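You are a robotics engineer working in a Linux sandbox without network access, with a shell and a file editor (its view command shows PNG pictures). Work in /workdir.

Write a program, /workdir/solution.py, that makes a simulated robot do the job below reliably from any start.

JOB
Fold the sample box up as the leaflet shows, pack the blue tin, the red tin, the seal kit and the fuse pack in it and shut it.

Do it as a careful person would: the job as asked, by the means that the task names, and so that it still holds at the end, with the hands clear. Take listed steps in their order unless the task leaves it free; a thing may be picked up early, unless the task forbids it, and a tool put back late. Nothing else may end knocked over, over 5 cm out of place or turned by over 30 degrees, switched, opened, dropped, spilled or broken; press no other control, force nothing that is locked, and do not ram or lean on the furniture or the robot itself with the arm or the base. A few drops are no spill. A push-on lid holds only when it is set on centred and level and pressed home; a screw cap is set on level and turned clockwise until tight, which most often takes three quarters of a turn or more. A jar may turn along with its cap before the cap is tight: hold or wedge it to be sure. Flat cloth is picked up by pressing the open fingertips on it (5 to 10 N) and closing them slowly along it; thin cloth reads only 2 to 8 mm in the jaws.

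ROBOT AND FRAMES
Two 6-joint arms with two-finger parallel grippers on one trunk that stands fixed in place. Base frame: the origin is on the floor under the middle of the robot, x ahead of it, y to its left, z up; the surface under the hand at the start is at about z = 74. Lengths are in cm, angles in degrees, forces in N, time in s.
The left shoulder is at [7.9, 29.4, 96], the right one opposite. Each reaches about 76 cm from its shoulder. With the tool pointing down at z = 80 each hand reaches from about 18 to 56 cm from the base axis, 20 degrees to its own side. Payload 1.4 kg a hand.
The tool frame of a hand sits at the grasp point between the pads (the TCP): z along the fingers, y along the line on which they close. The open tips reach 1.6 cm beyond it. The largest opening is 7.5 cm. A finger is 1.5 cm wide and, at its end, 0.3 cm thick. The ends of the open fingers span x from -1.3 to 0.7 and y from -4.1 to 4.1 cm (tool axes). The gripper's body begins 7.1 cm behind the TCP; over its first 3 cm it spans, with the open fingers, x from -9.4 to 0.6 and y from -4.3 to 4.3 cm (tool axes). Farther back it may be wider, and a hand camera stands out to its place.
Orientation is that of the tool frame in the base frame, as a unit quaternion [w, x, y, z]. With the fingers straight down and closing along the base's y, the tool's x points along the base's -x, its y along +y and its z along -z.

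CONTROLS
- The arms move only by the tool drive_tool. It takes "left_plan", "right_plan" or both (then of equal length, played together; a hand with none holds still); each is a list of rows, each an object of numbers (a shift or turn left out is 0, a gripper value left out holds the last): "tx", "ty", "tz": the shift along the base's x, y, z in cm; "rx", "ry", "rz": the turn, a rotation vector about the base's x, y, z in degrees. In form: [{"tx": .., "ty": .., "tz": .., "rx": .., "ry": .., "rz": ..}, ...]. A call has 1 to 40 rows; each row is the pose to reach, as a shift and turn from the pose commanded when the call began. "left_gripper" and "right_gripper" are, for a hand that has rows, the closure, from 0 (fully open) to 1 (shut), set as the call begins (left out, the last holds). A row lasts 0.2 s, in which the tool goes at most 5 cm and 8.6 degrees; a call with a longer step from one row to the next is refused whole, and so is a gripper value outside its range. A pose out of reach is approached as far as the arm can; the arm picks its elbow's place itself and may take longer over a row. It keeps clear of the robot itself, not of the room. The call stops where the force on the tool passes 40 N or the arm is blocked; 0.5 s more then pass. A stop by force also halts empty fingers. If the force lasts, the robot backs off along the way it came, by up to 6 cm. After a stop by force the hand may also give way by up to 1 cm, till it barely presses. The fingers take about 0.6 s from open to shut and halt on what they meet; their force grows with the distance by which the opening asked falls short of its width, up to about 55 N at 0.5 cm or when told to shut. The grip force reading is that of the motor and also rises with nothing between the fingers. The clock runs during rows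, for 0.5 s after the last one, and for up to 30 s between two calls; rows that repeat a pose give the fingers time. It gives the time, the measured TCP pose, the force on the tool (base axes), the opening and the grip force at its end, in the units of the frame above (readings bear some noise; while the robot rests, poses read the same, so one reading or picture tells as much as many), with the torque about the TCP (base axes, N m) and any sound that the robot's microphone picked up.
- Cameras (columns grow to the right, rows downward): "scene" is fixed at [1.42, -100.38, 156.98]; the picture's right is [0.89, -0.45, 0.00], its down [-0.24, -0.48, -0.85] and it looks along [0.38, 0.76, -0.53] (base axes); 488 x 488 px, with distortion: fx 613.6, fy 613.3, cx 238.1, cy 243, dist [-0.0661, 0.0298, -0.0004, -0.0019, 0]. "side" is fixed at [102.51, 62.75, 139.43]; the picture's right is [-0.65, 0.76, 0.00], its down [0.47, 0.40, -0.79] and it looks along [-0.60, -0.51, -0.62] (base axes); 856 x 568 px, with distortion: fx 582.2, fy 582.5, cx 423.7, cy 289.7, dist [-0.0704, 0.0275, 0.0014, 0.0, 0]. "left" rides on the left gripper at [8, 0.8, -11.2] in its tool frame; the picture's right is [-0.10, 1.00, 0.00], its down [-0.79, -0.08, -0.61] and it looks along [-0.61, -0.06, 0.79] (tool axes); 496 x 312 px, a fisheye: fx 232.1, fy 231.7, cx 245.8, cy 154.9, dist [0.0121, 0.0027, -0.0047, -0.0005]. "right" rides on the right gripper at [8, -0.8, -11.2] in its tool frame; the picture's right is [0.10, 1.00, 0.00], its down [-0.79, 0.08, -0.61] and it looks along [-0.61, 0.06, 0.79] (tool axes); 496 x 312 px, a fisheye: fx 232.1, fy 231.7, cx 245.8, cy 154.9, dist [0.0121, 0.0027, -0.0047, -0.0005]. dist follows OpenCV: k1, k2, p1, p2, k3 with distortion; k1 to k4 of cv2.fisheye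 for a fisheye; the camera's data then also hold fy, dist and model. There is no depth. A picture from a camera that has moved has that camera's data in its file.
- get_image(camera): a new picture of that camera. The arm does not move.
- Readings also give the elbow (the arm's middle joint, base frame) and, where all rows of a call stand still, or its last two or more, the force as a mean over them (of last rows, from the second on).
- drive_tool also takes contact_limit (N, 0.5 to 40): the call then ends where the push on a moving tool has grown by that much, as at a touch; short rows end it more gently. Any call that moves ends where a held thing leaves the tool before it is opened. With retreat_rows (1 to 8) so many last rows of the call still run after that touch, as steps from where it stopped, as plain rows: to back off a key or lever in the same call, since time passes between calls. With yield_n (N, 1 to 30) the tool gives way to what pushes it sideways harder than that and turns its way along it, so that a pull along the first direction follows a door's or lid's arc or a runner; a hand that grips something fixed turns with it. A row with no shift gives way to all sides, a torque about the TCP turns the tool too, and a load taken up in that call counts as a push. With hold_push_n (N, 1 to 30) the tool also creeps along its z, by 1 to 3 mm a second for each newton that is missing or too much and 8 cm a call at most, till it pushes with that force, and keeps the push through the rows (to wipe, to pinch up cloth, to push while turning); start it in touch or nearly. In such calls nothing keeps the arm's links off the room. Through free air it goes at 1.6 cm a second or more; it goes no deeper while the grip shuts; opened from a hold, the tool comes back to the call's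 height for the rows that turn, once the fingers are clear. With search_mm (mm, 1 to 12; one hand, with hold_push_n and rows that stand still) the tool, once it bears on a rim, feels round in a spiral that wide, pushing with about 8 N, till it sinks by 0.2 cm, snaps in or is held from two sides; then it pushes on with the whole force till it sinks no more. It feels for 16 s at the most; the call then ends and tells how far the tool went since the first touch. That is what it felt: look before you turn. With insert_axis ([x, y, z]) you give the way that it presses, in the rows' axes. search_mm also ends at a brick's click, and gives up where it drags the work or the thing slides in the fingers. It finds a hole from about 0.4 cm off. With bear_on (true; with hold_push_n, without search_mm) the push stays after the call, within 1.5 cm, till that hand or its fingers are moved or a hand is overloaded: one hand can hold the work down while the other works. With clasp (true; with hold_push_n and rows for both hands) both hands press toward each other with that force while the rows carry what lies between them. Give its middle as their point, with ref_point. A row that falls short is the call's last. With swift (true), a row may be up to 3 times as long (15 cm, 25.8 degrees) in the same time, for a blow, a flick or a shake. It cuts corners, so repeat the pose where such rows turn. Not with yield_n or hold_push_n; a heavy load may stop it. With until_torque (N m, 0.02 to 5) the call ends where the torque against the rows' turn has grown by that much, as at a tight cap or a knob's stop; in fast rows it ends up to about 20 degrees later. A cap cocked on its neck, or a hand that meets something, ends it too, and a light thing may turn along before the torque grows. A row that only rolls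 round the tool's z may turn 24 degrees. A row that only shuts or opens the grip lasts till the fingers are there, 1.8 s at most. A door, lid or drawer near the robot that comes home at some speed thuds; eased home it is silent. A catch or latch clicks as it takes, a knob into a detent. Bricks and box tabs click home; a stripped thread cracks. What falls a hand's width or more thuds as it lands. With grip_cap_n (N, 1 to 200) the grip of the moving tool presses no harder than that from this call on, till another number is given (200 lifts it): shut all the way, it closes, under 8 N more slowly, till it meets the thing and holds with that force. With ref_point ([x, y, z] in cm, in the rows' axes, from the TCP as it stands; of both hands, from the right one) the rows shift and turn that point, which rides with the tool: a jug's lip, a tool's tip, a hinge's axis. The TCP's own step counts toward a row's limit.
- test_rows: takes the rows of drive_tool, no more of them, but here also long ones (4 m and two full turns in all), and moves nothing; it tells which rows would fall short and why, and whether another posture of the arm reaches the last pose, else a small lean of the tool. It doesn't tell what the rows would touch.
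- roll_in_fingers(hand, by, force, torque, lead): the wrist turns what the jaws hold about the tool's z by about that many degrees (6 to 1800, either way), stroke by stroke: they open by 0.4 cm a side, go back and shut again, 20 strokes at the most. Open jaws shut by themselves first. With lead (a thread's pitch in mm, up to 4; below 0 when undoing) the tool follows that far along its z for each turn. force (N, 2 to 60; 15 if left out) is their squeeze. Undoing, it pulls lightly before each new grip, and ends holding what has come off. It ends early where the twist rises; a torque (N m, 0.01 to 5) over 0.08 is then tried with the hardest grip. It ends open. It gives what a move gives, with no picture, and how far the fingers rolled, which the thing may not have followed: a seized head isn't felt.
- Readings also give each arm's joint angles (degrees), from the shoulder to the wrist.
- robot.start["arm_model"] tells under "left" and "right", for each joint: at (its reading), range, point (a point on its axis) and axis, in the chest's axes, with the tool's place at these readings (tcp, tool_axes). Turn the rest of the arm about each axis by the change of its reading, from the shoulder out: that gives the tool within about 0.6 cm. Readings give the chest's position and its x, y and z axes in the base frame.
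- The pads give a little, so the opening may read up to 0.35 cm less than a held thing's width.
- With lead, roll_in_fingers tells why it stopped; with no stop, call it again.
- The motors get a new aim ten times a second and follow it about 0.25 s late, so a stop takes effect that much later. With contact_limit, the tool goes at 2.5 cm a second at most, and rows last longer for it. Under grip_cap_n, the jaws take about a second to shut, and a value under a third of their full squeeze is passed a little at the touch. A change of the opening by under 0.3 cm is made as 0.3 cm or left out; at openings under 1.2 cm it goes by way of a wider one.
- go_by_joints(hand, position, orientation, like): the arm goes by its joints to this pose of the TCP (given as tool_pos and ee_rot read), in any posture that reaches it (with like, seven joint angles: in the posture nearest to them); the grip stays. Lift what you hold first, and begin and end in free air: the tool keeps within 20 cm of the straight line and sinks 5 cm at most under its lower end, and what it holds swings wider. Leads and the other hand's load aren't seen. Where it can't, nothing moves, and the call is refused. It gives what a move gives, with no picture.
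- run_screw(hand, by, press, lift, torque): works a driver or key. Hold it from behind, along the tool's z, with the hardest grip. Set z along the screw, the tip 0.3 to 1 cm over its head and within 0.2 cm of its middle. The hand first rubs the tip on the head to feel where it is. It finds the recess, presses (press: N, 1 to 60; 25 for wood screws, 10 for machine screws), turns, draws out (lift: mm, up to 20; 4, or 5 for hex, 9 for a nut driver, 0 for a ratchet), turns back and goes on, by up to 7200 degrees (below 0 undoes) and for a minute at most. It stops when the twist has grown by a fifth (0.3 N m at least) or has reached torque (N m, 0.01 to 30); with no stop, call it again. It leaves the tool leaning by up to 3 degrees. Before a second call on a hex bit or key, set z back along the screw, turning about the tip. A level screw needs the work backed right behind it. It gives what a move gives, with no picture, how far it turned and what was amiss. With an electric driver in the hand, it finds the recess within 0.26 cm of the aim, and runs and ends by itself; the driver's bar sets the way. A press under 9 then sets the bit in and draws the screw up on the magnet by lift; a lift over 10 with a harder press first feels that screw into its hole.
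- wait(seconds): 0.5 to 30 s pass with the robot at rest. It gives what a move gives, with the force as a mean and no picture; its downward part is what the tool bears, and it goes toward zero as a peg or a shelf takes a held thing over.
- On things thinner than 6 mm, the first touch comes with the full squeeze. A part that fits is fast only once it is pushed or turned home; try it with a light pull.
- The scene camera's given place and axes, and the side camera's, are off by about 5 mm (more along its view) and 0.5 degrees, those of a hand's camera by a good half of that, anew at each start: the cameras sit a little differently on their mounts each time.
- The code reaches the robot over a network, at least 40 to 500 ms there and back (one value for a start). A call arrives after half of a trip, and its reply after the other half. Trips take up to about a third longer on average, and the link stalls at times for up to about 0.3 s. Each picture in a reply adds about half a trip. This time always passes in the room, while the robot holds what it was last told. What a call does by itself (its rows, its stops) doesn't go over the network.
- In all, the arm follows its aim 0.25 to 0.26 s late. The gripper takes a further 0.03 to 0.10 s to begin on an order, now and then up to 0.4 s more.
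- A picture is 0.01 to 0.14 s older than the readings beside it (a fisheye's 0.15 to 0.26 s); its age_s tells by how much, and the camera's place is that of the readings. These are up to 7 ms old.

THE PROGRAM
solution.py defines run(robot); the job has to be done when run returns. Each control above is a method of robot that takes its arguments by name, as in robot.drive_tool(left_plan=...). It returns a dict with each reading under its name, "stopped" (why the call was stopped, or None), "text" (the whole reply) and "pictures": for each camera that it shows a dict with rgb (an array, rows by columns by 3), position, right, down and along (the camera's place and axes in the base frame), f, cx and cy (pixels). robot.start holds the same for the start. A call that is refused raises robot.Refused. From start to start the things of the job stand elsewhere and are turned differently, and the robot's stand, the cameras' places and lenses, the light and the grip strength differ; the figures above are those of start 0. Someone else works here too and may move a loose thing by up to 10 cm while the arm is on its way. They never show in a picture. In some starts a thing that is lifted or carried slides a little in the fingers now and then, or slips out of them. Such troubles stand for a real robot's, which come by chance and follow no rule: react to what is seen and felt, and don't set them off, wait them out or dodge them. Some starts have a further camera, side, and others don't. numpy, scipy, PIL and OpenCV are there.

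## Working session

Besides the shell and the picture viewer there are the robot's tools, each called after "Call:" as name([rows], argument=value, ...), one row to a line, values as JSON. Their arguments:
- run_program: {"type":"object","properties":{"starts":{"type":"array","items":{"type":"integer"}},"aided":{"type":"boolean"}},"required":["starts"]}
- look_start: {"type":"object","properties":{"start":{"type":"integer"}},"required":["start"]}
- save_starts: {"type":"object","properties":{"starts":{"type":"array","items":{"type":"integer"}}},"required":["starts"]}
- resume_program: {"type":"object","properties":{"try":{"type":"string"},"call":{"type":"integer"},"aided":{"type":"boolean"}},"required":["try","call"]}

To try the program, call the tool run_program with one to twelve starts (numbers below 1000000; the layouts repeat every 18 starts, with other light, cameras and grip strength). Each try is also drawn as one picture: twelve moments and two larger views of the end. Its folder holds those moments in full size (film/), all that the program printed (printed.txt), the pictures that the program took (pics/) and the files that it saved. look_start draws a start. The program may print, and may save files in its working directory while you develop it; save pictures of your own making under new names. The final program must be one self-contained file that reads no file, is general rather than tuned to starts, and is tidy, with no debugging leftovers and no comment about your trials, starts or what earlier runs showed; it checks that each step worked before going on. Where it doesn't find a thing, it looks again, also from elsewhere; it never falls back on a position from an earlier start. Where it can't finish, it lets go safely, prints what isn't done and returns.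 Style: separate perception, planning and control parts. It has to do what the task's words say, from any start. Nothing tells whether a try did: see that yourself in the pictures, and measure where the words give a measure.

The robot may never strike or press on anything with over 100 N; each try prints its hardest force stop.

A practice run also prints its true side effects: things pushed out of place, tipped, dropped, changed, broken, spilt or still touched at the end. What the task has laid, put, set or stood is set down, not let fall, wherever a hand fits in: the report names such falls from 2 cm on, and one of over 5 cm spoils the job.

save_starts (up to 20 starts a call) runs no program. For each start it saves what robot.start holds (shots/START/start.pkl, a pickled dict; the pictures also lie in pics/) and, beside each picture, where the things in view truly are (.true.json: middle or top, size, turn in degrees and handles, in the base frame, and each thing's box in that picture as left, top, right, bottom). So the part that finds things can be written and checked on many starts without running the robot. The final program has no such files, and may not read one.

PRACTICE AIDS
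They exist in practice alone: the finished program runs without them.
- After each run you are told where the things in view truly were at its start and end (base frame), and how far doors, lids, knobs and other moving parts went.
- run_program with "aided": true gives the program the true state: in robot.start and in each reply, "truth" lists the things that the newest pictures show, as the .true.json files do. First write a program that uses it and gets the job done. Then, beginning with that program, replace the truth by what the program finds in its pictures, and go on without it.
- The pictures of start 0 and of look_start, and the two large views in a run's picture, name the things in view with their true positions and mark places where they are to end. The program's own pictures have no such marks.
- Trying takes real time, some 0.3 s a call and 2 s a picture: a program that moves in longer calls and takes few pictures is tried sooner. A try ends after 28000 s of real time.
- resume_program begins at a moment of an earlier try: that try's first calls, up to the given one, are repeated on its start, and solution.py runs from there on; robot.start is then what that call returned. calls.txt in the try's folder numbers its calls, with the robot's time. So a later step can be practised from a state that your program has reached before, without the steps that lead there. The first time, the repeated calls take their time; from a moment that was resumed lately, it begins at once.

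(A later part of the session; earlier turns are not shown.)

```bash
cd /workdir && sed -n 1,370p src/5_steps.py
```

```text
# =============================================================================
# The job
# =============================================================================
# --- getting to know the place -----------------------------------------------

# Poses for looking at the blank: shift from its base in x and to the arm's side, height, yaw, roll and pitch.
LOOKOUTS = ((-1, 6, 90, -10, 0, 0), (0, 4, 88, -80, -15, 0), (2, 5, 86, 10, -20, 0), (4, 2, 90, -30, 0, -15),
            (0, -2, 87, 15, 12, 5))


def locate_blank(place):
    for arm in place.arms:
        place.park(arm)
    views = [place.view(name, (0.6, 0.5)) for name in place.fixed] + [place.view(arm, (1, 3)) for arm in place.arms]
    fit = find_blank(views)
    if fit.support < 0.4:
        raise Trouble('the flat box is not found')
    place.box = fit.box


def sight_blank(place, arm):
    """An arm's views of the flat blank from several poses."""
    box, sightings = place.box, []
    for x, y, z, yaw, roll, pitch in LOOKOUTS:
        axes = turn(vec(roll * arm.side, pitch, 0)) @ turn(Z * yaw * arm.side) @ DOWN
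        wanted = Way(vec(min(box['x'], 42) + x, box['y'] + 6 * box.mirror + y * arm.side, z), axes)
        ways = [wanted.toward(Way(vec(38, 18 * arm.side, 87), axes), share) for share in np.linspace(0, 1, 12)]
        place.travel(arm, next((way for way in ways if arm.reaches(way, margin=6)), ways[-1]), OPEN)
        view = View(place.rig.picture(arm.hand), (1, 3))
        fit = fit_camera(box, view)
        if fit.support > 0.6:
            sightings.append(Sighting(arm.read(), view.position, fit, fit_mount(view, *arm.read()[:2])))
    place.park(arm)
    if len(sightings) < 3:
        raise Trouble(f'the {arm.hand} hand does not see the flat box well')
    return sightings


def calibrate(place):
    """Find the blank, and learn from it how far the arms and the cameras are off."""
    locate_blank(place)
    sightings = [sight_blank(place, arm) for arm in place.arms]
    errors, place.box, misfit = fit_arms([arm.chain for arm in place.arms], sightings, place.box)
    if misfit > 2.5:
        raise Trouble('the views of the flat box do not agree')
    for arm, (offsets, mount) in zip(place.arms, errors):
        arm.chain.offsets, arm.mount = offsets, mount
        arm.way = arm.chain.actual(arm.command)
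    views = [View(place.rig.picture(name), (0.6, 0.5)) for name in place.fixed]
    place.fixed = dict(zip(place.fixed, refine_box(place.box, views, {}).moves))


def sweep_views(place):
    """Views of the whole table."""
    views = []
    for arm in place.arms:
        place.travel(arm, Way(vec(42, 36 * arm.side, 93), tool_axes(lean(22, X), -X)), OPEN)
        views.append(place.view(arm))
        place.park(arm)
        views.append(place.view(arm))
    return views + [place.view(name) for name in place.fixed]


def take_stock(place):
    views = sweep_views(place)
    found = {name: find_thing(name, views, place.box) for name in THINGS}
    place.things = {name: thing for name, thing in found.items() if thing}
    place.top, place.edge = find_table(views, place.box, place.things.values())
    place.furniture = np.vstack([place.furniture[:1], find_furniture(place.top)])


# --- moving the things -------------------------------------------------------

def look_into_tray(place, name):
    """Find a thing in the tray from above, or give None."""
    arm = place.back
    place.park(place.front)
    place.approach(arm, lambda box: aim(box, vec(0, 1, 12), -Z, V), OPEN)
    thing = find_packed(name, place.view(arm), place.box)
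    place.park(arm)
    return thing


def find_again(place, name):
    """Look for a thing in the tray, if that is made, and all over the table."""
    place.things.pop(name, None)
    thing = place.box['front'] > 80 and look_into_tray(place, name) or find_thing(name, sweep_views(place), place.box)
    if thing is None:
        raise Trouble(f'the {name} is not found')
    place.things[name] = thing


def look_closely(place, arm, name):
    """Find a thing from a hand that hovers over where it was; tells whether it is still there."""
    before, view = place.things[name], place.view(arm)
    thing = find_packed(name, view, place.box) if before.in_tray else find_thing(name, [view], place.box, near=before)
    if thing is None:
        find_again(place, name)
        return False
    place.things[name] = thing = thing.but(yaw=before['yaw'] + wrap(2 * (thing['yaw'] - before['yaw'])) / 2)
    return norm(thing.foot - before.foot) < 2 and (thing.kind.round or abs(thing['yaw'] - before['yaw']) < 15)


def choose_grip(place, name, upright=False):
    thing, best = place.things[name], None
    rooms = {arm: place.room(arm, without=name) for arm in place.arms}
    for cost, grip in grips(thing, sorted(place.arms, key=lambda arm: -arm.side * thing['y'])[:1]):
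        if (upright and cost) or (best and cost > best[0]):
            break
        spare = usable(grip.arm, holding_way(thing.foot, grip.heading, grip.slant), rooms[grip.arm], grip.gap)
        if spare > 0.5 and (best is None or cost + 3 * max(0, 4 - spare) < best[0]):
            best = cost + 3 * max(0, 4 - spare), grip


def pick(place, name, upright=False):
    """Take a thing up. Gives the grip, or None if no grip of the kind asked for reaches it."""
    for _ in range(5):
        if name not in place.things:
            find_again(place, name)
        grip, before = choose_grip(place, name, upright), place.things[name]
        if grip is None:
            return None
        arm = grip.arm
        place.travel(arm, holding_way(before.foot, grip.heading, grip.slant).backed(6), OPEN, 14)
        if not look_closely(place, arm, name):
            continue
        thing = place.things[name]
        grip = grip._replace(heading=grip.heading + (0 if thing.kind.round else thing['yaw'] - before['yaw']))
        way = holding_way(thing.foot, grip.heading, grip.slant)
        arm.move(way.backed(3), way, gap=grip.gap, step=1.5)
        arm.grip(0, rows=6, cap=14)
        if abs(arm.gap - grip.width) < 0.7:
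            arm.holding = grip
            arm.move(way.shifted(Z * 2), way.backed(4).shifted(Z * 2), step=2)
            return grip
        arm.grip(grip.gap)
        arm.move(way.backed(6))
    raise Trouble(f'the {name} cannot be taken')


def set_down(place, arm, foot, heading):
    grip = arm.holding
    way, thing = holding_way(foot, heading, grip.slant), place.things[grip.name]
    arm.move(way.shifted(Z * 1.5), step=2)
    arm.move(way.shifted(-Z * 0.4), step=0.6)
    arm.grip(min(OPEN, arm.gap + 1.2), rows=3)
    arm.holding = None
    place.things[grip.name] = thing.but(x=foot[0], y=foot[1], z=foot[2], yaw=thing['yaw'] + heading - grip.heading)
    arm.move(way.backed(3), way.backed(7), step=2)


def set_aside(place, arm, taken):
    """Set what an arm holds down on a spot that is easy to reach and lies outside the cells that are taken."""
    grip, shoulder, room = arm.holding, arm.chain.joints[0], place.room(arm)
    thing = place.things[grip.name]
    others = [other for other in place.things.values() if other is not thing]
    for foot in free_spots(thing, others, place.top & (taken == 0), shoulder):
        heading = grip.heading + atan(*(foot - shoulder)[1::-1]) - atan(*(thing.foot - shoulder)[1::-1])
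        way = holding_way(foot, heading, grip.slant)
        if usable(arm, way, room, OPEN) > 1.5:
            place.travel(arm, way.shifted(Z * 4))
            return set_down(place, arm, foot, heading)
    raise Trouble(f'there is no room for the {grip.name}')


def put_aside(place, name, taken):
    grip = pick(place, name)
    if grip is None:
        raise Trouble(f'the {name} is out of reach')
    set_aside(place, grip.arm, taken)


def make_room(place):
    """Move the things aside that lie where the box is folded."""
    swept = swept_cells(place.box)
    for name, thing in list(place.things.items()):
        if sample(distance_to(swept), on_grid(thing.corners())).min() < 2:
            put_aside(place, name, swept)
    for arm in place.arms:
        place.park(arm)


def lay_in_tray(place, arm):
    thing = place.things[arm.holding.name]
    others = [place.things[name] for name in place.packed]

    def slot(box):
        for foot, heading in slots(box, thing, others, arm):
            if arm.reaches(holding_way(foot, heading), holding_way(foot, heading).shifted(Z * 7)):
                return foot, heading
        raise Trouble(f'no place in the box is free for the {arm.holding.name}')

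    place.approach(arm, lambda box: holding_way(*slot(box)).shifted(Z * 7))
    arm.move(holding_way(*slot(place.box)).shifted(Z * 7))
    set_down(place, arm, *slot(place.box))


def pack(place, name):
    for _ in range(3):
        grip = pick(place, name, upright=True)
        if grip is None and place.things[name].in_tray:
            break
        if grip is None:
            put_aside(place, name, cells_under(place.box.outlines()))
            continue
        lay_in_tray(place, grip.arm)
        look_closely(place, grip.arm, name)
        place.park(grip.arm)
        if place.things[name].in_tray and lies_well(place.things[name], place.box):
            break
    if not place.things[name].in_tray:
        raise Trouble(f'the {name} does not lie in the box')
    place.packed.append(name)


# --- folding -----------------------------------------------------------------

def slide_blank(place, station):
    """Slide the box to a place, under two hands that press on its base and on its lid."""
    arms = {place.front: (-7, 20), place.back: (22, -20)}
    goal = place.box.placed(*station)

    def way(box, arm, z, press=0, pull=NONE):
        v, slant = arms[arm]
        tip, push = goal.local(box.world(vec(along[arm], v, z))), pull @ goal.frame()[0] - Z * press
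        return aim(goal, tip, lean(slant, V), -U, push=push)

    def both(ways_for, step):
        place.rig.play({arm: arm.rows(ways_for(arm), step) for arm in arms})

    def pulling(arm, path):
        pulls = [6 * unit(way(b, arm, 0).position - way(a, arm, 0).position) for a, b in zip(path, path[1:])]
        return [way(box, arm, CARD, 12, pull) for box, pull in zip(path, pulls[:1] + pulls)]

    for _ in range(5):
        if place.box.distance(goal) < 1.4:
            return
        farthest = 1 if place.box['far side'] > 20 else 7
        along = {arm: np.clip(38 - (place.box.world(V * v)[0] + goal.world(V * v)[0]) / 2, -7, farthest)
                 for arm, (v, _) in arms.items()}
        place.travel(place.back, way(place.box, place.back, 7), 0, 15)
        place.approach(place.front, lambda box: way(box, place.front, 7), 0, 15, helpers=[place.back])
        if norm(place.back.way.tip - way(place.box, place.back, 7).tip) > 3:
            continue
        path = slide_path(place.box, goal)
        both(lambda arm: [way(path[0], arm, 1.5), way(path[0], arm, CARD, 12)], 2)
        ways = {arm: pulling(arm, path) for arm in arms}
        ends = {arm: arm.pose().tip + ways[arm][-1].tip - ways[arm][0].tip for arm in arms}
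        count = int(place.box.distance(goal) / 3) + 2
        place.rig.play({arm: arm.rows([a.toward(b, (i + 1) / count) for a, b in zip([arm.way] + ways[arm], ways[arm])
                                       for i in range(count)]) for arm in arms})
        for _ in range(3):
            lags = {arm: (ends[arm] - arm.pose().tip) * (1, 1, 0) for arm in arms}
            if max(map(norm, lags.values())) > 0.3:
                both(lambda arm: [arm.way.shifted(lags[arm] / max(1, norm(lags[arm]) / 1.5))], 0.5)
        both(lambda arm: [way(goal, arm, CARD, 6), way(goal, arm, 3), way(goal, arm, 7)], 2)
        place.box = goal
        place.look(place.front, place.back)
    if place.box.distance(goal) > 2.5:
        raise Trouble('the box does not slide to its place')


def bite(place, edge, angle):
    """Raise a panel further; from about 20 degrees on, fold it right over so that its crease takes a set."""
    arm, plan = place.front, Bite(place.box, edge, angle)
    cap = 12 if angle < 20 else 18
    rock = next((rock for rock in range(26 if angle < 8 else 36, 14, -2)
                 if arm.reaches(plan.rocked(rock, 6), plan.rocked(rock, 3))), 16)
    arm.move(plan.way(height=6), plan.way(height=1.2), gap=plan.gap)
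    arm.move(plan.way(), plan.way(press=plan.PRESS, moment=-0.5), step=1.5); st('press', arm, ['x'])
    if angle < 45:
        arm.grip(plan.span - 2, cap=cap); st('squeeze', arm, ['x'])
    gap = arm.gap
    arm.move(*[plan.rocked(r, gap - 0.02 * r) for r in np.linspace(0, rock, 5)[1:]], gap=gap - 1.6, cap=cap, spin=8.2)
    folded = (plan.depth * sin(166) + CARD) / sin(166 - rock)
    while angle > 18 and arm.gap > folded + 0.3:
        gap = arm.gap
        next_gap = max(folded, gap - 1.3)
        arm.move(plan.rocked(rock, next_gap), plan.rocked(rock, next_gap), gap=next_gap - 0.1, cap=cap + 2, step=0.5)
        if gap - arm.gap < 0.25:
            break
    st(f'rock {rock} fold {folded:.1f}', arm, ['far side', 'near side', 'top', 'inner']); place.rig.wait(4)
    over = arm.gap < folded + 1
    arm.move(plan.way(10, press=3), gap=plan.gap)
    arm.move(plan.way(height=2), plan.way(height=8))
    return over


def brace_way(box, v, toward, z=CARD, press=0, slant=25):
    """Shut fingers that hold the box down, with the hand leaning out of the other's way."""
    return aim(box, vec(0, v, z), lean(slant, toward), -toward, push=-Z * press)


def brace(place, arm, v, toward, press, slant=25):
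    if arm.way.force.any():
        return
    place.approach(arm, lambda box: brace_way(box, v, toward, 8, 0, slant), 0, 15)
    arm.move(brace_way(place.box, v, toward, 1.2, 0, slant), brace_way(place.box, v, toward, CARD, press, slant), step=2)


def unbrace(arm):
    arm.move(arm.pose(), arm.pose().shifted(Z * 8))


def raise_side(place, side):
    name, folds = side + ' side', 0
    station = FOR_FRONT
    if side == 'near':
        station = (max(FOR_NEAR_SIDE[0], place.edge + 16.5) if place.edge < 25.7 else 38.5, *FOR_NEAR_SIDE[1:])
    for count in range(10):
        if place.box.distance(place.box.placed(*station)) > (3 if count else 1.4):
            slide_blank(place, station)
        watch = brace_way(place.box.placed(*station), 22, -V, 13)
        if norm(place.back.way.tip - watch.tip) > 1:
            place.travel(place.back, watch, 0, 15)
        place.approach(place.front, lambda box: Bite(box, EDGES[name], box[name]).way(height=8), OPEN,
                       helpers=[place.back], creases=[name], doubt=15 if count else 6)
        angle = place.box[name]
        if folds and angle > (83.5, 81, 78, 74)[min(folds, 4) - 1]:
            return
        over = bite(place, EDGES[name], angle)
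        folds += over
        place.expect({name: max(angle, 78) if over else angle + 13})
    raise Trouble(f'the {name} does not stay up')


def fold_ear(place, arm, side, end):
    name, inward, out = f'{side} {end} ear', -U * SIDES[side], V * ENDS[end]

    def way(box, angle, height=0, off=0, moment=0):
        along = out * cos(angle) + inward * sin(angle)
        tip = out * EAR_CREASE - inward * (HALF_WIDTH + off) + along * (5.2 if side == 'far' else 3.7) + Z * (2.9 + height)
        return aim(box, tip, -Z, along * SIDES[side], twist=np.cross(out, inward) * moment)

    def start(box):
        return next((a for a in (0, 8, 16, 24) if arm.reaches(way(box, box[name] + a), margin=3)), 32) + box[name]

    off = 2.9 * cos(place.box[side + ' side'])
    place.approach(arm, lambda box: way(box, start(box), 5, off), 5)
    box, angle = place.box, start(place.box)
    arm.move(way(box, angle, 3, off), way(box, angle, 0, off), step=2)
    arm.move(way(box, angle, 0, off / 2), *3 * [way(box, angle)], gap=0, cap=30)
    if not 0.08 < arm.gap < 0.7:
        raise Trouble(f'the {name} is not between the fingers')
    arm.move(*[way(box, a, moment=0.08) for a in (45, 75, 105, 135, 163, 163) if a > angle])
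    held = arm.gap > 0.08
    arm.move(way(box, 125), way(box, 88))
    arm.grip(2.5)
    arm.move(way(box, 88, 5))
    place.expect({name: 85})
    if not held:
        place.look(arm, creases=[name], doubt=30)
        raise Trouble(f'the {name} slipped out of the fingers')


def fold_ears(place, end):
    arm, holder = (place.front, place.back)[::-ENDS[end]]
    if place.box.distance(place.box.placed(*FOR_FRONT)) > 2.5:
        slide_blank(place, FOR_FRONT)
    place.travel(arm, brace_way(place.box, 20 * ENDS[end], -V * ENDS[end], 11))
    brace(place, holder, -16.5 * ENDS[end], V * ENDS[end], 15)
    for side in SIDES:
        if place.box[f'{side} {end} ear'] < 70:
            fold_ear(place, arm, side, end)
    unbrace(holder)


def raise_front(place):
    """Lift the end of the front flap, get a finger under it and push the front wall up."""
```

```bash
cd /workdir && sed -n 371,712p src/5_steps.py
```

```text
    arm, flap = place.front, ['front', 'top', 'inner']

    def lifted():
        return place.box.outlines()[list(PANELS).index('inner')][:, 2].max() - TABLE

    def under(v, z, push=(0, 0)):
        return astride(place.box, v, z, 45, -3.7, push)

    def arc(angle, radius):
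        return under(-HALF_DEPTH - radius * cos(angle) - 0.25 * sin(angle), 0.15 + radius * sin(angle) - 0.25 * cos(angle),
                     vec(sin(angle), cos(angle) / 2) * 22 / radius)

    place.travel(place.back, brace_way(place.box, 22, -V, 13), 0, 15)
    for count in range(5):
        place.approach(arm, lambda box: Bite(box, EDGES['inner'], 0).way(height=8), OPEN, creases=flap, doubt=8)
        if lifted() > 1.05:
            break
        bite(place, EDGES['inner'], 0)
        place.expect({'inner': place.box['inner'] + 5, 'top': place.box['top'] + 3})
    place.travel(arm, under(-22, 5), 7.4, 30)
    brace(place, place.back, 4.5, -V, 20, 33)
    arm.move(under(-21, 0.2, (0, -2)), under(-18.3, 0.2, (1, -2)), step=1.5)
    arm.move(arc(15, 8.7), arc(30, 8.3), step=1)
    arm.move(arc(50, 6.5), arc(70, 4.6), arc(88, 4.4), step=1.5)
    place.rig.wait(4)
    arm.move(arc(60, 4.4), under(-17, 3), under(-19, 8), under(-19, 8))
    place.expect({'front': 50})
    place.look(arm, creases=flap, doubt=14)
    if place.box['front'] < 30:
        raise Trouble('the front wall does not stay up')


def roll_front(place):
    """Sweep the top and the inner wall over the ears and squeeze the inner wall against the front wall."""
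    arm = place.front

    def lead(v, z, slant, gap, push=(0, 0)):
        return astride(place.box, v, z, slant, gap / 2, push)

    if place.box['front'] < 30:
        raise_front(place)
    place.approach(arm, lambda box: astride(box, -17, 8, 35, 2.25), 4.5)
    brace(place, place.back, 4.5, -V, 20, 33)
    arm.move(lead(-13, 6, 35, 4.5), lead(-10, 7.1, 25, 4.5, (4, 0)), step=1.5)
    arm.move(*[lead(-HALF_DEPTH + 2.2 * sin(b) - 0.45 * cos(b), 5.07 + 2.2 * cos(b) + 0.15 * sin(b), 25 - 0.15 * b, 4.5,
                    vec(cos(b), -sin(b)) * (10 + 0.03 * b)) for b in (0, 0, 25, 25, 50, 50)], step=0.7)
    for v, z, push in ((-8.1, 5.9, (3, -12)), (-8.6, 5.3, (1, -15)), (-8.8, 5.2, (0, -19))):
        arm.move(lead(v, z, 12, 6, push), gap=6, step=1)
    place.rig.wait(5)
    arm.move(lead(-7, 5.2, 10, 4.5, (3, -8)), gap=4.5, step=1)
    for v, z, slant, gap, push in ((-6.3, 3.8, 8, 3.6, (0, -12)), (-6.3, 2.4, 0, 3.3, (2, -12)), (-6.5, 1.3, 0, 3, (3, -8))):
        arm.move(lead(v, z, slant, gap, push), gap=gap, step=0.6, spin=4)
    arm.move(lead(-8.4, 1.3, 0, 1, (3, -8)), gap=0, cap=30, step=0.5, spin=3)
    arm.grip(0)
    arm.grip(0, cap=60)
    place.expect({'front': 90, 'top': 75, 'inner': 105, **{side + ' side': 88 for side in SIDES}})
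    if not 0.5 < arm.gap < 1.4:
        raise Trouble('the inner wall does not lie against the front wall')


def click_home(place):
    """Pinch the doubled wall and bear down and outward, so that the inner wall creeps down till its tabs click home."""
    arm = place.front

    def pinch(z, down=0, out=0):
        return aim(place.box, vec(-1.5, FRONT_RIDGE, z), -Z, -U, push=vec(0, -out, -down), twist=-U * 0.02 * out)

    if arm.gap > 2:
        place.approach(arm, lambda box: front_way(box, z=10), 3)
        brace(place, place.back, 4.5, -V, 20, 33)
        arm.move(pinch(6), pinch(1.9), step=2)
    for cap, down, out in ((20, 27, 15), (26, 30, 15), (16, 28, 17), (34, 31, 15)):
        if place.rig.clicks >= 2:
            break
        arm.move(arm.pose(), gap=1.8)
        arm.move(pinch(1.9))
        arm.grip(0, rows=6, cap=cap)
        arm.move(pinch(1.3, down, out), step=0.7)
        for _ in range(8):
            if place.rig.clicks < 2:
                place.rig.wait(2.5)
        st(f'{cap} {down}', arm, ['front', 'top', 'inner']); arm.move(pinch(1.4, 3))
    arm.move(arm.pose(), gap=2.2)
    arm.move(pinch(8))
    unbrace(place.back)
    if place.rig.clicks < 2:
        raise Trouble('the tabs do not click home')
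    place.expect({'top': 80, 'inner': 100})


def front_way(box, push=0, z=2.0):
    """The hand that holds the tray by its front wall."""
    return astride(box, FRONT_RIDGE, z, push=(0, -push))


def take_tray(place):
    arm = place.front
    if arm.gap < 1.4 and norm(arm.way.tip - front_way(place.box).tip) < 2:
        return
    place.approach(arm, lambda box: front_way(box, z=10), 3)
    arm.move(front_way(place.box, z=6), front_way(place.box), step=2)
    arm.grip(0, rows=3, cap=50)
    if not 0.5 < arm.gap < 1.4:
        raise Trouble('the front wall is not between the fingers')


def shift_tray(place, station):
    take_tray(place)
    goal = place.box.placed(*station)
    place.front.move(front_way(place.box, z=2.2), front_way(goal, z=2.2), front_way(goal), step=1.5, spin=3)
    place.box = goal


def lid_lookout(box):
    return aim(box, vec(-3, 33, 20), lean(25, -V), V)


def raise_lid(place):
    """Tip the tray to get a finger under the lid, and swing the lid and the back wall up."""
    arm, holder = place.back, place.front

    def under(v, z, push=(0, 0)):
        return astride(place.box, v, z, -45, 3.7, push, u=0)

    def arc(angle, radius):
        return under(HALF_DEPTH + radius * cos(angle), 0.15 + radius * sin(angle), slope(angle)[1][1:])

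    place.park(arm)
    shift_tray(place, FOR_LID)
    place.travel(arm, under(41, 8), 7.4)
    place.look(holder, arm)
    holder.move(front_way(place.box.but(tilt=14)), spin=3)
    arm.move(under(41, 4), under(38, 2), under(33, 3), step=2)
    holder.move(front_way(place.box, 12), spin=3)
    arm.move(arc(25, 24), arc(45, 23.5), arc(70, 23), arc(88, 23), arc(101, 23), step=2)
    place.rig.wait(4)
    arm.move(arc(80, 23), arc(60, 23), arc(35, 24), arc(35, 29), arc(45, 31), step=3)
    place.expect({'back': 36})
    place.look(arm, holder, creases=['back', 'lid'])
    if place.box['back'] < 22:
        raise Trouble('the back wall does not stay up')


def crease_over(place, name, way_for, peak):
    """Pinch a panel of the lid and fold it over; way_for(angle, back, moment) gives the hand's way."""
    arm, angle = place.back, place.box[name]
    arm.move(way_for(angle, 3), way_for(angle), step=2)
    arm.grip(0, rows=4, cap=50)
    if not 0.08 < arm.gap < 0.7:
        raise Trouble(f'the {name} is not between the fingers')
    arm.move(*[way_for(a, 0, 0.2) for a in (*np.linspace(angle, peak, 7)[1:], peak)])
    place.rig.wait(3); st('peak', arm, [name, 'flap', 'lid'])
    rest = 0.645 * (peak - 13)
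    arm.move(way_for((peak + rest) / 2, 0, 0.1), way_for(rest))
    arm.grip(2.5)
    arm.move(way_for(rest, 4))
    place.expect({name: rest - 2})


def bend_wing(place, side):
    name, out, tilt = side + ' wing', U * SIDES[side], {'far': 15, 'near': 29}[side]
    arm, holder = place.back, place.front

    def way(angle, back=0, moment=0):
        box = place.box
        along, inner = slope(box['back'] + box['lid'])
        across = out * cos(angle) + inner * sin(angle)
        tip = on_lid(box['back'], box['back'] + box['lid'], 13.2 + back, -CARD / 2) + out * WING_CREASE + across * 2.7
        clear = np.clip(0.26 * (angle - 90), 0, 18)
        return aim(box, tip, -along * cos(clear) - across * sin(clear), -across, twist=np.cross(out, inner) * moment)

    shift_tray(place, FOR_WINGS)
    place.travel(arm, aim(place.box, vec(2 * SIDES[side], 39, 20), lean(35, -V), V), 6)
    holder.move(front_way(place.box.but(tilt=tilt), 4), spin=4)
    place.expect({'tilt': 0.92 * tilt, 'back': place.box['back'] + 0.07 * tilt})
    place.travel(arm, way(place.box[name], 6), 6)
    place.look(arm, holder, creases=['back', name], doubt=6)
    crease_over(place, name, way, 160)
    place.travel(arm, aim(place.box.but(tilt=0), vec(2 * SIDES[side], 39, 20), lean(35, -V), V))
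    holder.move(front_way(place.box.but(tilt=0)), spin=4)
    place.expect({'tilt': 0})
    place.look(arm, holder, creases=['back', name])
    if place.box[name] < 65:
        raise Trouble(f'the {name} does not stay bent')


def bend_flap(place):
    arm, holder = place.back, place.front

    def way(angle, back=0, moment=0):
        box = place.box
        rise = box['back'] + (20 - box['back']) * np.clip((angle - 15) / 85, 0, 1) * (moment > 0)
        across = slope(rise + box['lid'] + angle)[0]
        tip = on_lid(rise, rise + box['lid'], LID, -CARD / 2) + U + across * (1.4 + back)
        return aim(box, tip, -across, -U, twist=U * moment)

    shift_tray(place, FOR_PACKING)
    holder.move(front_way(place.box, 12))
    place.travel(arm, way(place.box['flap'], 7), 6)
    place.look(arm, holder, creases=['back', 'flap'], doubt=6)
    crease_over(place, 'flap', way, 100)
    arm.move(way(place.box['flap'], 8))
    place.look(arm, holder, creases=['back', 'flap'])
    if place.box['flap'] < 40:
        raise Trouble('the flap does not stay bent')
    holder.move(front_way(place.box))
    holder.grip(2.5)
    holder.move(front_way(place.box, z=9))
    for arm in place.arms:
        place.park(arm)


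def crease_lid(place):
    """Swing the lid nearly shut once, so that its crease takes a set."""
    arm, holder = place.back, place.front

    def stop(box, v, z):
        return astride(box, v, z, 45, u=0)

    def pushing(back, lid, along=15.3, off=0, push=1.2):
        return astride(place.box, *on_lid(back, lid, along, off)[1:], -45, 3.7, slope(lid)[1][1:] * push, u=0)

    place.approach(holder, lambda box: stop(box, -13, 7), 0, 45, creases=['back', 'lid'], doubt=6)
    holder.move(stop(place.box, -9.6, 2.5))
    back, lid = place.box['back'], place.box['back'] + place.box['lid']
    place.travel(arm, pushing(back, lid, 24, 0, 0), 7.4)
    arm.move(pushing(back, lid, 21, 3, 0), pushing(back, lid, 15.3, 2.5, 0), step=2)
    arm.move(pushing(45, 48), pushing(60, 68), pushing(78, 90), step=2)
    arm.move(*[pushing(84, lid) for lid in (110, 130, 145, 158)], step=1.2)
    place.rig.wait(3)
    arm.move(pushing(80, 140), pushing(70, 115), pushing(55, 90), pushing(42, 70, 15.3, 2), step=2)
    arm.move(arm.way.shifted(place.box.frame()[0] @ vec(0, 10, 3)))
    place.expect({'back': 37, 'lid': 32})
    place.look(holder, arm, creases=['back', 'lid'])
    if place.box['lid'] < 15:
        raise Trouble('the lid takes no crease')


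def shut_lid(place):
    """One hand brings the lid down while the other's shut fingers steer the flap in behind the front wall."""
    arm, guide = place.back, place.front

    def astride_lid(back, lid, push=3.5, slant=40, off=0):
        return astride(place.box, *on_lid(back, lid, 6, off)[1:], -slant, -3.7, slope(lid)[1][1:] * push, u=0)

    def horn(v, z, push=(0, 0), slant=-8):
        return astride(place.box, v, z, slant, 0, push, u=0)

    back, lid = place.box['back'], place.box['back'] + place.box['lid']
    place.travel(guide, astride(place.box, -13, 7, 45, u=0), 0, 45)
    guide.move(astride(place.box, -9.6, 2.5, 45, u=0))
    place.travel(arm, astride_lid(back, lid, 0, 55, 6), 7.4)
    arm.move(astride_lid(back, lid, 0, 55, 2))
    arm.move(astride_lid(back, lid, 0, 55), astride_lid(60, 110, slant=48), astride_lid(75, 135), astride_lid(90, 153), step=1.5)
    guide.move(horn(-13.5, 6.3))
    for v, push, slant in ((-10.5, (2, 0), -8), (-9.4, (4, -1), -8), (-7.3, (8, -1), -2)):
        guide.move(horn(v, 6.3, push, slant), step=0.7)
    for lid, push in ((162, 8), (168, 13), (174, 19)):
        arm.move(astride_lid(90, lid, push), step=0.5)
    guide.move(horn(-10, 7.5))
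    arm.move(astride_lid(90, 180, 20), step=0.7)
    guide.move(horn(-6.5, 9, slant=30), horn(-6.5, 5.2, (0, -10), 30), step=1.5)
    place.rig.wait(8)
    arm.move(astride_lid(85, 180, 0, off=4).shifted(place.box.frame()[0] @ V * 2))
    guide.move(horn(-7.5, 9, slant=30), horn(-12, 12, slant=30), step=1)
    arm.move(arm.way.shifted(place.box.frame()[0] @ vec(0, 8, 5)))
    place.expect({'back': 88, 'lid': 93, 'flap': 86, 'far wing': 88, 'near wing': 88})
    place.look(guide, arm, creases=['back', 'lid'])
    for arm in place.arms:
        place.park(arm)
    if place.box['back'] + place.box['lid'] < 175:
        raise Trouble('the lid does not stay shut')


# --- the whole job -----------------------------------------------------------

def release(place, arm):
    """Free a hand gently and draw it back."""
    if arm.holding and arm.gap < 2:
        place.things.pop(arm.holding.name)
        arm.holding = None
    if arm.holding:
        set_aside(place, arm, cells_under(place.box.outlines()))
    if arm is place.front and place.box and place.box['tilt']:
        place.expect({'tilt': 0})
        arm.move(front_way(place.box), spin=4)
    pose = arm.pose()
    if place.room(arm).clearance(arm.balls()) < 2:
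        arm.move(pose, gap=min(OPEN, arm.gap + 2) if arm.gap > 0.08 else None)
        backs = [way for way in (pose.backed(7), pose.shifted(Z * 7), pose.backed(4)) if arm.reaches(way)]
        arm.move(*backs[:1] or [pose], step=2)


def let_go(place):
    """Get both hands out of the way, as far as that can be done."""
    for action in (release, Workplace.park):
        for arm in (place.back, place.front):
            try:
                action(place, arm)
            except Trouble as trouble:
                print(f'the {arm.hand} hand is not clear yet: {trouble}')


Step = namedtuple('Step', 'name action arguments creases', defaults=((), ()))
FRONT, LID_CREASES = ['front', 'top', 'inner'], ['back', 'lid']
STEPS = [Step('find the box', calibrate),
         Step('find the things', take_stock),
         Step('make room', make_room),
         *[Step(f'raise the {side} side', raise_side, [side], [f'{side} side']) for side in ('near', 'far')],
         *[Step(f'fold the {end} ears in', fold_ears, [end], [f'{side} {end} ear' for side in SIDES]) for end in ENDS],
         Step('raise the front wall', raise_front, [], FRONT),
         Step('roll the front wall over', roll_front, [], FRONT),
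         Step('lock the tabs', click_home),
         Step('raise the lid', raise_lid, [], LID_CREASES),
         *[Step(f'bend the {side} wing', bend_wing, [side], ['back', f'{side} wing']) for side in SIDES],
         Step('bend the flap', bend_flap, [], ['back', 'flap']),
         *[Step(f'pack the {name}', pack, [name]) for name in THINGS],
         Step('crease the lid', crease_lid, [], LID_CREASES),
         Step('shut the lid', shut_lid, [], LID_CREASES)]


def attempt(place, step, tries=4):
    """Do a step; after a trouble let go, look what state the box is in and try again. Tells whether it is done."""
    for count in range(tries):
        try:
            if count and place.top is not None:
                place.look(*place.arms, creases=step.creases, doubt=30)
            step.action(place, *step.arguments)
            return True
        except (Trouble, place.rig.robot.Refused) as trouble:
            print(f'{step.name}: {trouble}')
            let_go(place)
    return False


def run(robot):
    place = Workplace(robot)
    for index, step in enumerate(STEPS):
        if not attempt(place, step):
            print('Not done:', ', '.join(step.name for step in STEPS[index:]))
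            return
    print('The box is folded, packed and shut.')
```

View /workdir/start0/pics/000_side.png

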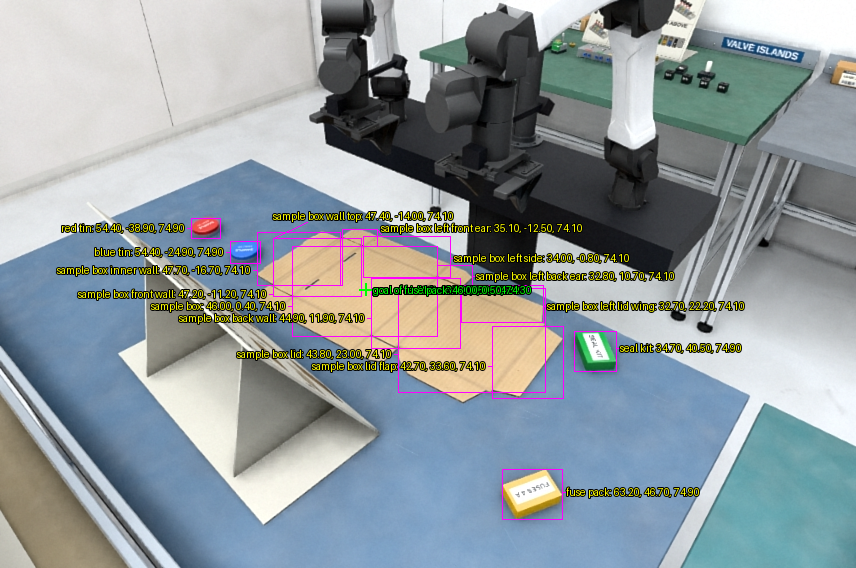

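```bash
cd /workdir && ls runs | tail -8; cat dev/c.sh dev/l.sh; sh dev/c.sh 082_start2 "ck3" "FAIL" 120
```

```text
078_start6
079_start6
080_start6
081_start6
082_start0
082_start2
082_start4
082_start8
# compact log: c.sh run from_pattern to_pattern [max lines]
sed -n "/${2:-.}/,/${3:-zzzz}/p" /workdir/runs/$1*/log.txt | grep -v "^   press\|^   squeeze" | sed -E 's/ +/ /g; s/\[ /[/g; s/\. / /g; s/\.\]/]/g; s/stopped in row [0-9]+ //; s/; the commanded pose is now the measured one//; s/ \(the readings are from after the stop\)//; s/ \([0-9]+s cpu[0-9]+\)//; s/rot \[[^]]*\] //' | cut -c1-150 | head -${4:-60}
for d in $(ls -d /workdir/runs/* | tail -${2:-1}); do echo "## $(basename $d)"; grep -v "${3:-zzzz}" $d/log.txt | cut -c1-${1:-220}; done
== ck3 n75 t106 make room (44.0,-8.6,-5) 
 look 80 v1 s0.84 e(0.4,0.5,0) at(44.0,-8.6,-5)
 look 95 v3 s0.89 e(0.5,0.4,1) at(40.2,-4.3,-1) ns -0/0
 rock 26 fold 1.1 tip [-11.5 -6 1.8] dz 2.66 err 0.9 F [5 1 -25] gap 5.91 (40.0,-4.3,-2) ns 37
 look 106 v3 s0.88 e(0.4,0.4,1) at(40.0,-4.3,-2) ns 15/17
 rock 36 fold 1.0 tip [-11 -5.8 2.2] dz 3.25 err 0.9 F [6 1 -24] gap 5.45 (39.8,-4.4,-2) ns 66
 look 117 v3 s0.88 e(0.3,0.5,1) at(40.4,-4.3,-1) ns 29/30
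 rock 36 fold 1.1 tip [-10.2 -6 1 ] dz 0.60 err 2.2 F [8 1 -22] gap 0.92 (40.2,-4.3,-1) ns 124
 look 130 v3 s0.86 e(0.3,0.6,1) at(40.4,-4.3,-1) ns 71/71
 rock 36 fold 2.0 tip [-7.2 -6.2 1.6] dz 1.28 err 1.6 F [7 4 -25] gap 2.02 (40.4,-4.3,-1) ns 147
 look 143 v3 s0.82 e(0.3,0.6,1) at(40.4,-4.3,-1) ns 87/87
== ck4 n143 t217 raise the near side (40.4,-4.3,-1) ns 87 nfe -13 nbe -13
 look 163 v3 s0.75 e(0.4,0.4,1) at(36.4,-3.7,-3) fs -0/0
 rock 16 fold 1.4 tip [10.4 -5.4 1.2] dz -1.72 err 0.2 F [-7 1 -23] gap 6.46 (36.6,-3.7,-3) fs 24 ns 87
 look 175 v3 s0.73 e(0.5,0.5,1) at(36.6,-3.7,-3) fs 8/9
 rock 30 fold 1.0 tip [10 -5.1 1.9] dz -2.90 err 0.6 F [-3 3 -24] gap 5.75 (36.9,-3.7,-3) fs 50 ns 87
 look 186 v3 s0.73 e(0.3,0.3,1) at(36.7,-3.7,-3) fs 25/25
 rock 30 fold 1.2 tip [10.5 -4.8 1.6] dz -2.19 err 2.3 F [-6 4 -22] gap 3.96 (36.6,-3.4,-3) fs 64 ns 87
 look 198 v3 s0.72 e(0.4,0.4,1) at(35.8,-3.2,-4) fs 36/35
 rock 36 fold 1.2 tip [7.5 -5 0.9] dz -0.70 err 1.1 F [-5 3 -22] gap 1.15 (36.3,-3.2,-4) fs 135 ns 87
 look 212 v3 s0.69 e(0.2,0.3,0) at(35.8,-3.0,-5) fs 81/79
 rock 36 fold 2.0 tip [5.6 -4.8 1.3] dz -1.26 err 0.8 F [-2 1 -24] gap 2.07 (35.8,-3.0,-5) fs 146 ns 87
 look 226 v4 s0.60 e(0.0,0.5,1) at(35.4,-2.9,-5) fs 91/88
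== ck5 n226 t356 raise the far side (35.4,-2.9,-5) fs 88 ffe -16 fbe -16 ns 87 nfe -13 nbe -13
 look 248 v2 s0.69 e(-0.2,0.4,1) at(35.4,-2.9,-5)
== ck6 n256 t412 fold the front ears in (35.4,-2.9,-5) fs 88 ffe 84 fbe -16 ns 88 nfe 87 nbe -10
 look 264 v1 s0.66 e(0.4,0.8,1) at(35.4,-2.9,-5)
 look 276 v2 s0.77 e(-0.1,0.9,1) at(35.4,-2.9,-5)
== ck7 n284 t466 fold the back ears in (35.4,-2.9,-5) fs 88 ffe 84 fbe 84 ns 88 nfe 87 nbe 84
 look 292 v3 s0.79 e(0.3,0.4,1) at(35.4,-2.9,-5) front 1/0 top -1/-0 inner -1/0
 rock 26 fold 1.0 tip [-3.8 -16.1 1.9] dz -2.72 err 0.8 F [-2 5 -23] gap 5.96 (35.3,-3.3,-5) fs 88 ns 88 top 15 inner 23
 look 303 v3 s0.80 e(0.3,0.5,1) at(35.3,-3.2,-5) front 1/0 top 2/2 inner 6/8
 rock 26 fold 1.0 tip [-3.7 -16 1.9] dz -2.68 err 0.7 F [3 7 -26] gap 5.93 (35.3,-3.6,-5) fs 88 ns 88 top 17 inner 31
 look 314 v3 s0.77 e(0.4,0.5,1) at(35.3,-3.5,-5) front -0/0 top 7/3 inner 11/13
 look 328 v3 s0.81 e(0.2,0.8,1) at(35.3,-3.5,-5) front 48/50 top 10/6 inner 14/15
== ck8 n328 t538 raise the front wall (35.3,-3.5,-5) front 50 top 6 inner 15 fs 86 ffe 84 fbe 84 ns 87 nfe 87 nbe 84
PRINT 344 roll the front wall over: the inner wall does not lie against the front wall (35.3,-3.5,-5) front 91 top 37 inner 130 fs 90 ffe 90 fbe 84 ns
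 look 356 v3 s0.80 e(0.5,0.4,1) at(34.5,-4.6,-5) front 51/52 top 73/26 inner 89/75
 look 359 v1 s0.80 e(0.4,0.8,1) at(34.5,-4.6,-5)
PRINT 377 roll the front wall over: the inner wall does not lie against the front wall (34.6,-4.6,-5) front 31 top 28 inner 90 flap 1 fs 87 ffe 84 fbe
 look 389 v3 s0.84 e(0.5,1.0,1) at(34.7,-1.8,-5) front 42/40 top 9/29 inner 54/34
PRINT 410 roll the front wall over: the inner wall does not lie against the front wall (34.8,-1.9,-5) front 88 top 1 inner 10 flap 1 fs 83 ffe 89 fbe 
FAIL 8 roll the front wall over n 420 Trouble('gave up') (35.1,0.2,-5) front 48 top 14 inner 33 flap 1 fs 83 ffe 84 fbe 83 ns 85 nfe 87 nbe 83
```

```bash
cd /workdir && sed -n '/ck8/,$p' runs/082_start2/log.txt | cut -c1-260; ls runs/082_start2 runs/082_start2/pics | head -100; sed -n 320,350p runs/082_start2/calls.txt | cut -c1-200
```

```text
== ck8 n328 t538 (89s cpu3) raise the front wall (35.3,-3.5,-5) front 50 top 6 inner 15 fs 86 ffe 84 fbe 84 ns 87 nfe 87 nbe 84
PRINT 344 roll the front wall over: the inner wall does not lie against the front wall (35.3,-3.5,-5) front 91 top 37 inner 130 fs 90 ffe 90 fbe 84 ns 90 nfe 90 nbe 84
 look 356 v3 s0.80 e(0.5,0.4,1) at(34.5,-4.6,-5) front 51/52 top 73/26 inner 89/75
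 look 359 v1 s0.80 e(0.4,0.8,1) at(34.5,-4.6,-5)
PRINT 377 roll the front wall over: the inner wall does not lie against the front wall (34.6,-4.6,-5) front 31 top 28 inner 90 flap 1 fs 87 ffe 84 fbe 83 ns 86 nfe 85 nbe 84
 look 389 v3 s0.84 e(0.5,1.0,1) at(34.7,-1.8,-5) front 42/40 top 9/29 inner 54/34
PRINT 410 roll the front wall over: the inner wall does not lie against the front wall (34.8,-1.9,-5) front 88 top 1 inner 10 flap 1 fs 83 ffe 89 fbe 83 ns 85 nfe 89 nbe 83
FAIL 8 roll the front wall over n 420 Trouble('gave up') (35.1,0.2,-5) front 48 top 14 inner 33 flap 1 fs 83 ffe 84 fbe 83 ns 85 nfe 87 nbe 83
[]
runs/082_start2:
calls.txt
ck1.pkl
ck2.pkl
ck3.pkl
ck4.pkl
ck5.pkl
ck6.pkl
ck7.pkl
ck8.pkl
film
film.png
job_src.py
log.txt
looks
pics
printed.txt
solution.py

runs/082_start2/pics:
000_left.json
000_left.png
000_right.json
000_right.png
000_scene.json
000_scene.png
000_side.json
000_side.png
006_scene.json
006_scene.png
007_side.json
007_side.png
008_right.json
008_right.png
009_left.json
009_left.png
014_right.json
014_right.png
017_right.json
017_right.png
021_right.json
021_right.png
025_right.json
025_right.png
028_right.json
028_right.png
037_left.json
037_left.png
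040_left.json
040_left.png
044_left.json
044_left.png
048_left.json
048_left.png
051_left.json
051_left.png
056_scene.json
056_scene.png
057_side.json
057_side.png
060_right.json
060_right.png
064_right.json
064_right.png
067_left.json
067_left.png
071_left.json
071_left.png
072_scene.json
072_scene.png
073_side.json
073_side.png
077_left.json
077_left.png
096_right.json
096_right.png
104_right.json
104_right.png
111_right.json
111_right.png
112_left.json
112_left.png
113_scene.json
113_scene.png
124_right.json
124_right.png
125_left.json
125_left.png
126_scene.json
126_scene.png
137_right.json
137_right.png
138_left.json
138_left.png
139_scene.json
139_scene.png
152_right.json
152_right.png
153_left.json
153_left.png
320 525.7 s drive_tool
321 527.8 s drive_tool
322 529.7 s drive_tool
323 532.0 s drive_tool
324 536.6 s wait
325 538.5 s drive_tool
326 538.6 s get_image
327 538.8 s get_image
328 539.1 s get_image
329 541.2 s drive_tool
330 541.4 s get_image
331 541.7 s get_image
332 544.0 s drive_tool
333 547.2 s drive_tool
334 548.7 s drive_tool
335 550.0 s drive_tool
336 551.0 s drive_tool
337 556.7 s wait
338 558.8 s drive_tool
339 560.4 s drive_tool
340 562.2 s drive_tool
341 563.3 s drive_tool
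342 564.5 s drive_tool
343 565.4 s drive_tool
344 566.3 s drive_tool
345 567.6 s drive_tool
346 569.1 s drive_tool
347 570.5 s drive_tool
348 571.9 s drive_tool
349 572.1 s test_rows
350 576.8 s drive_tool
```

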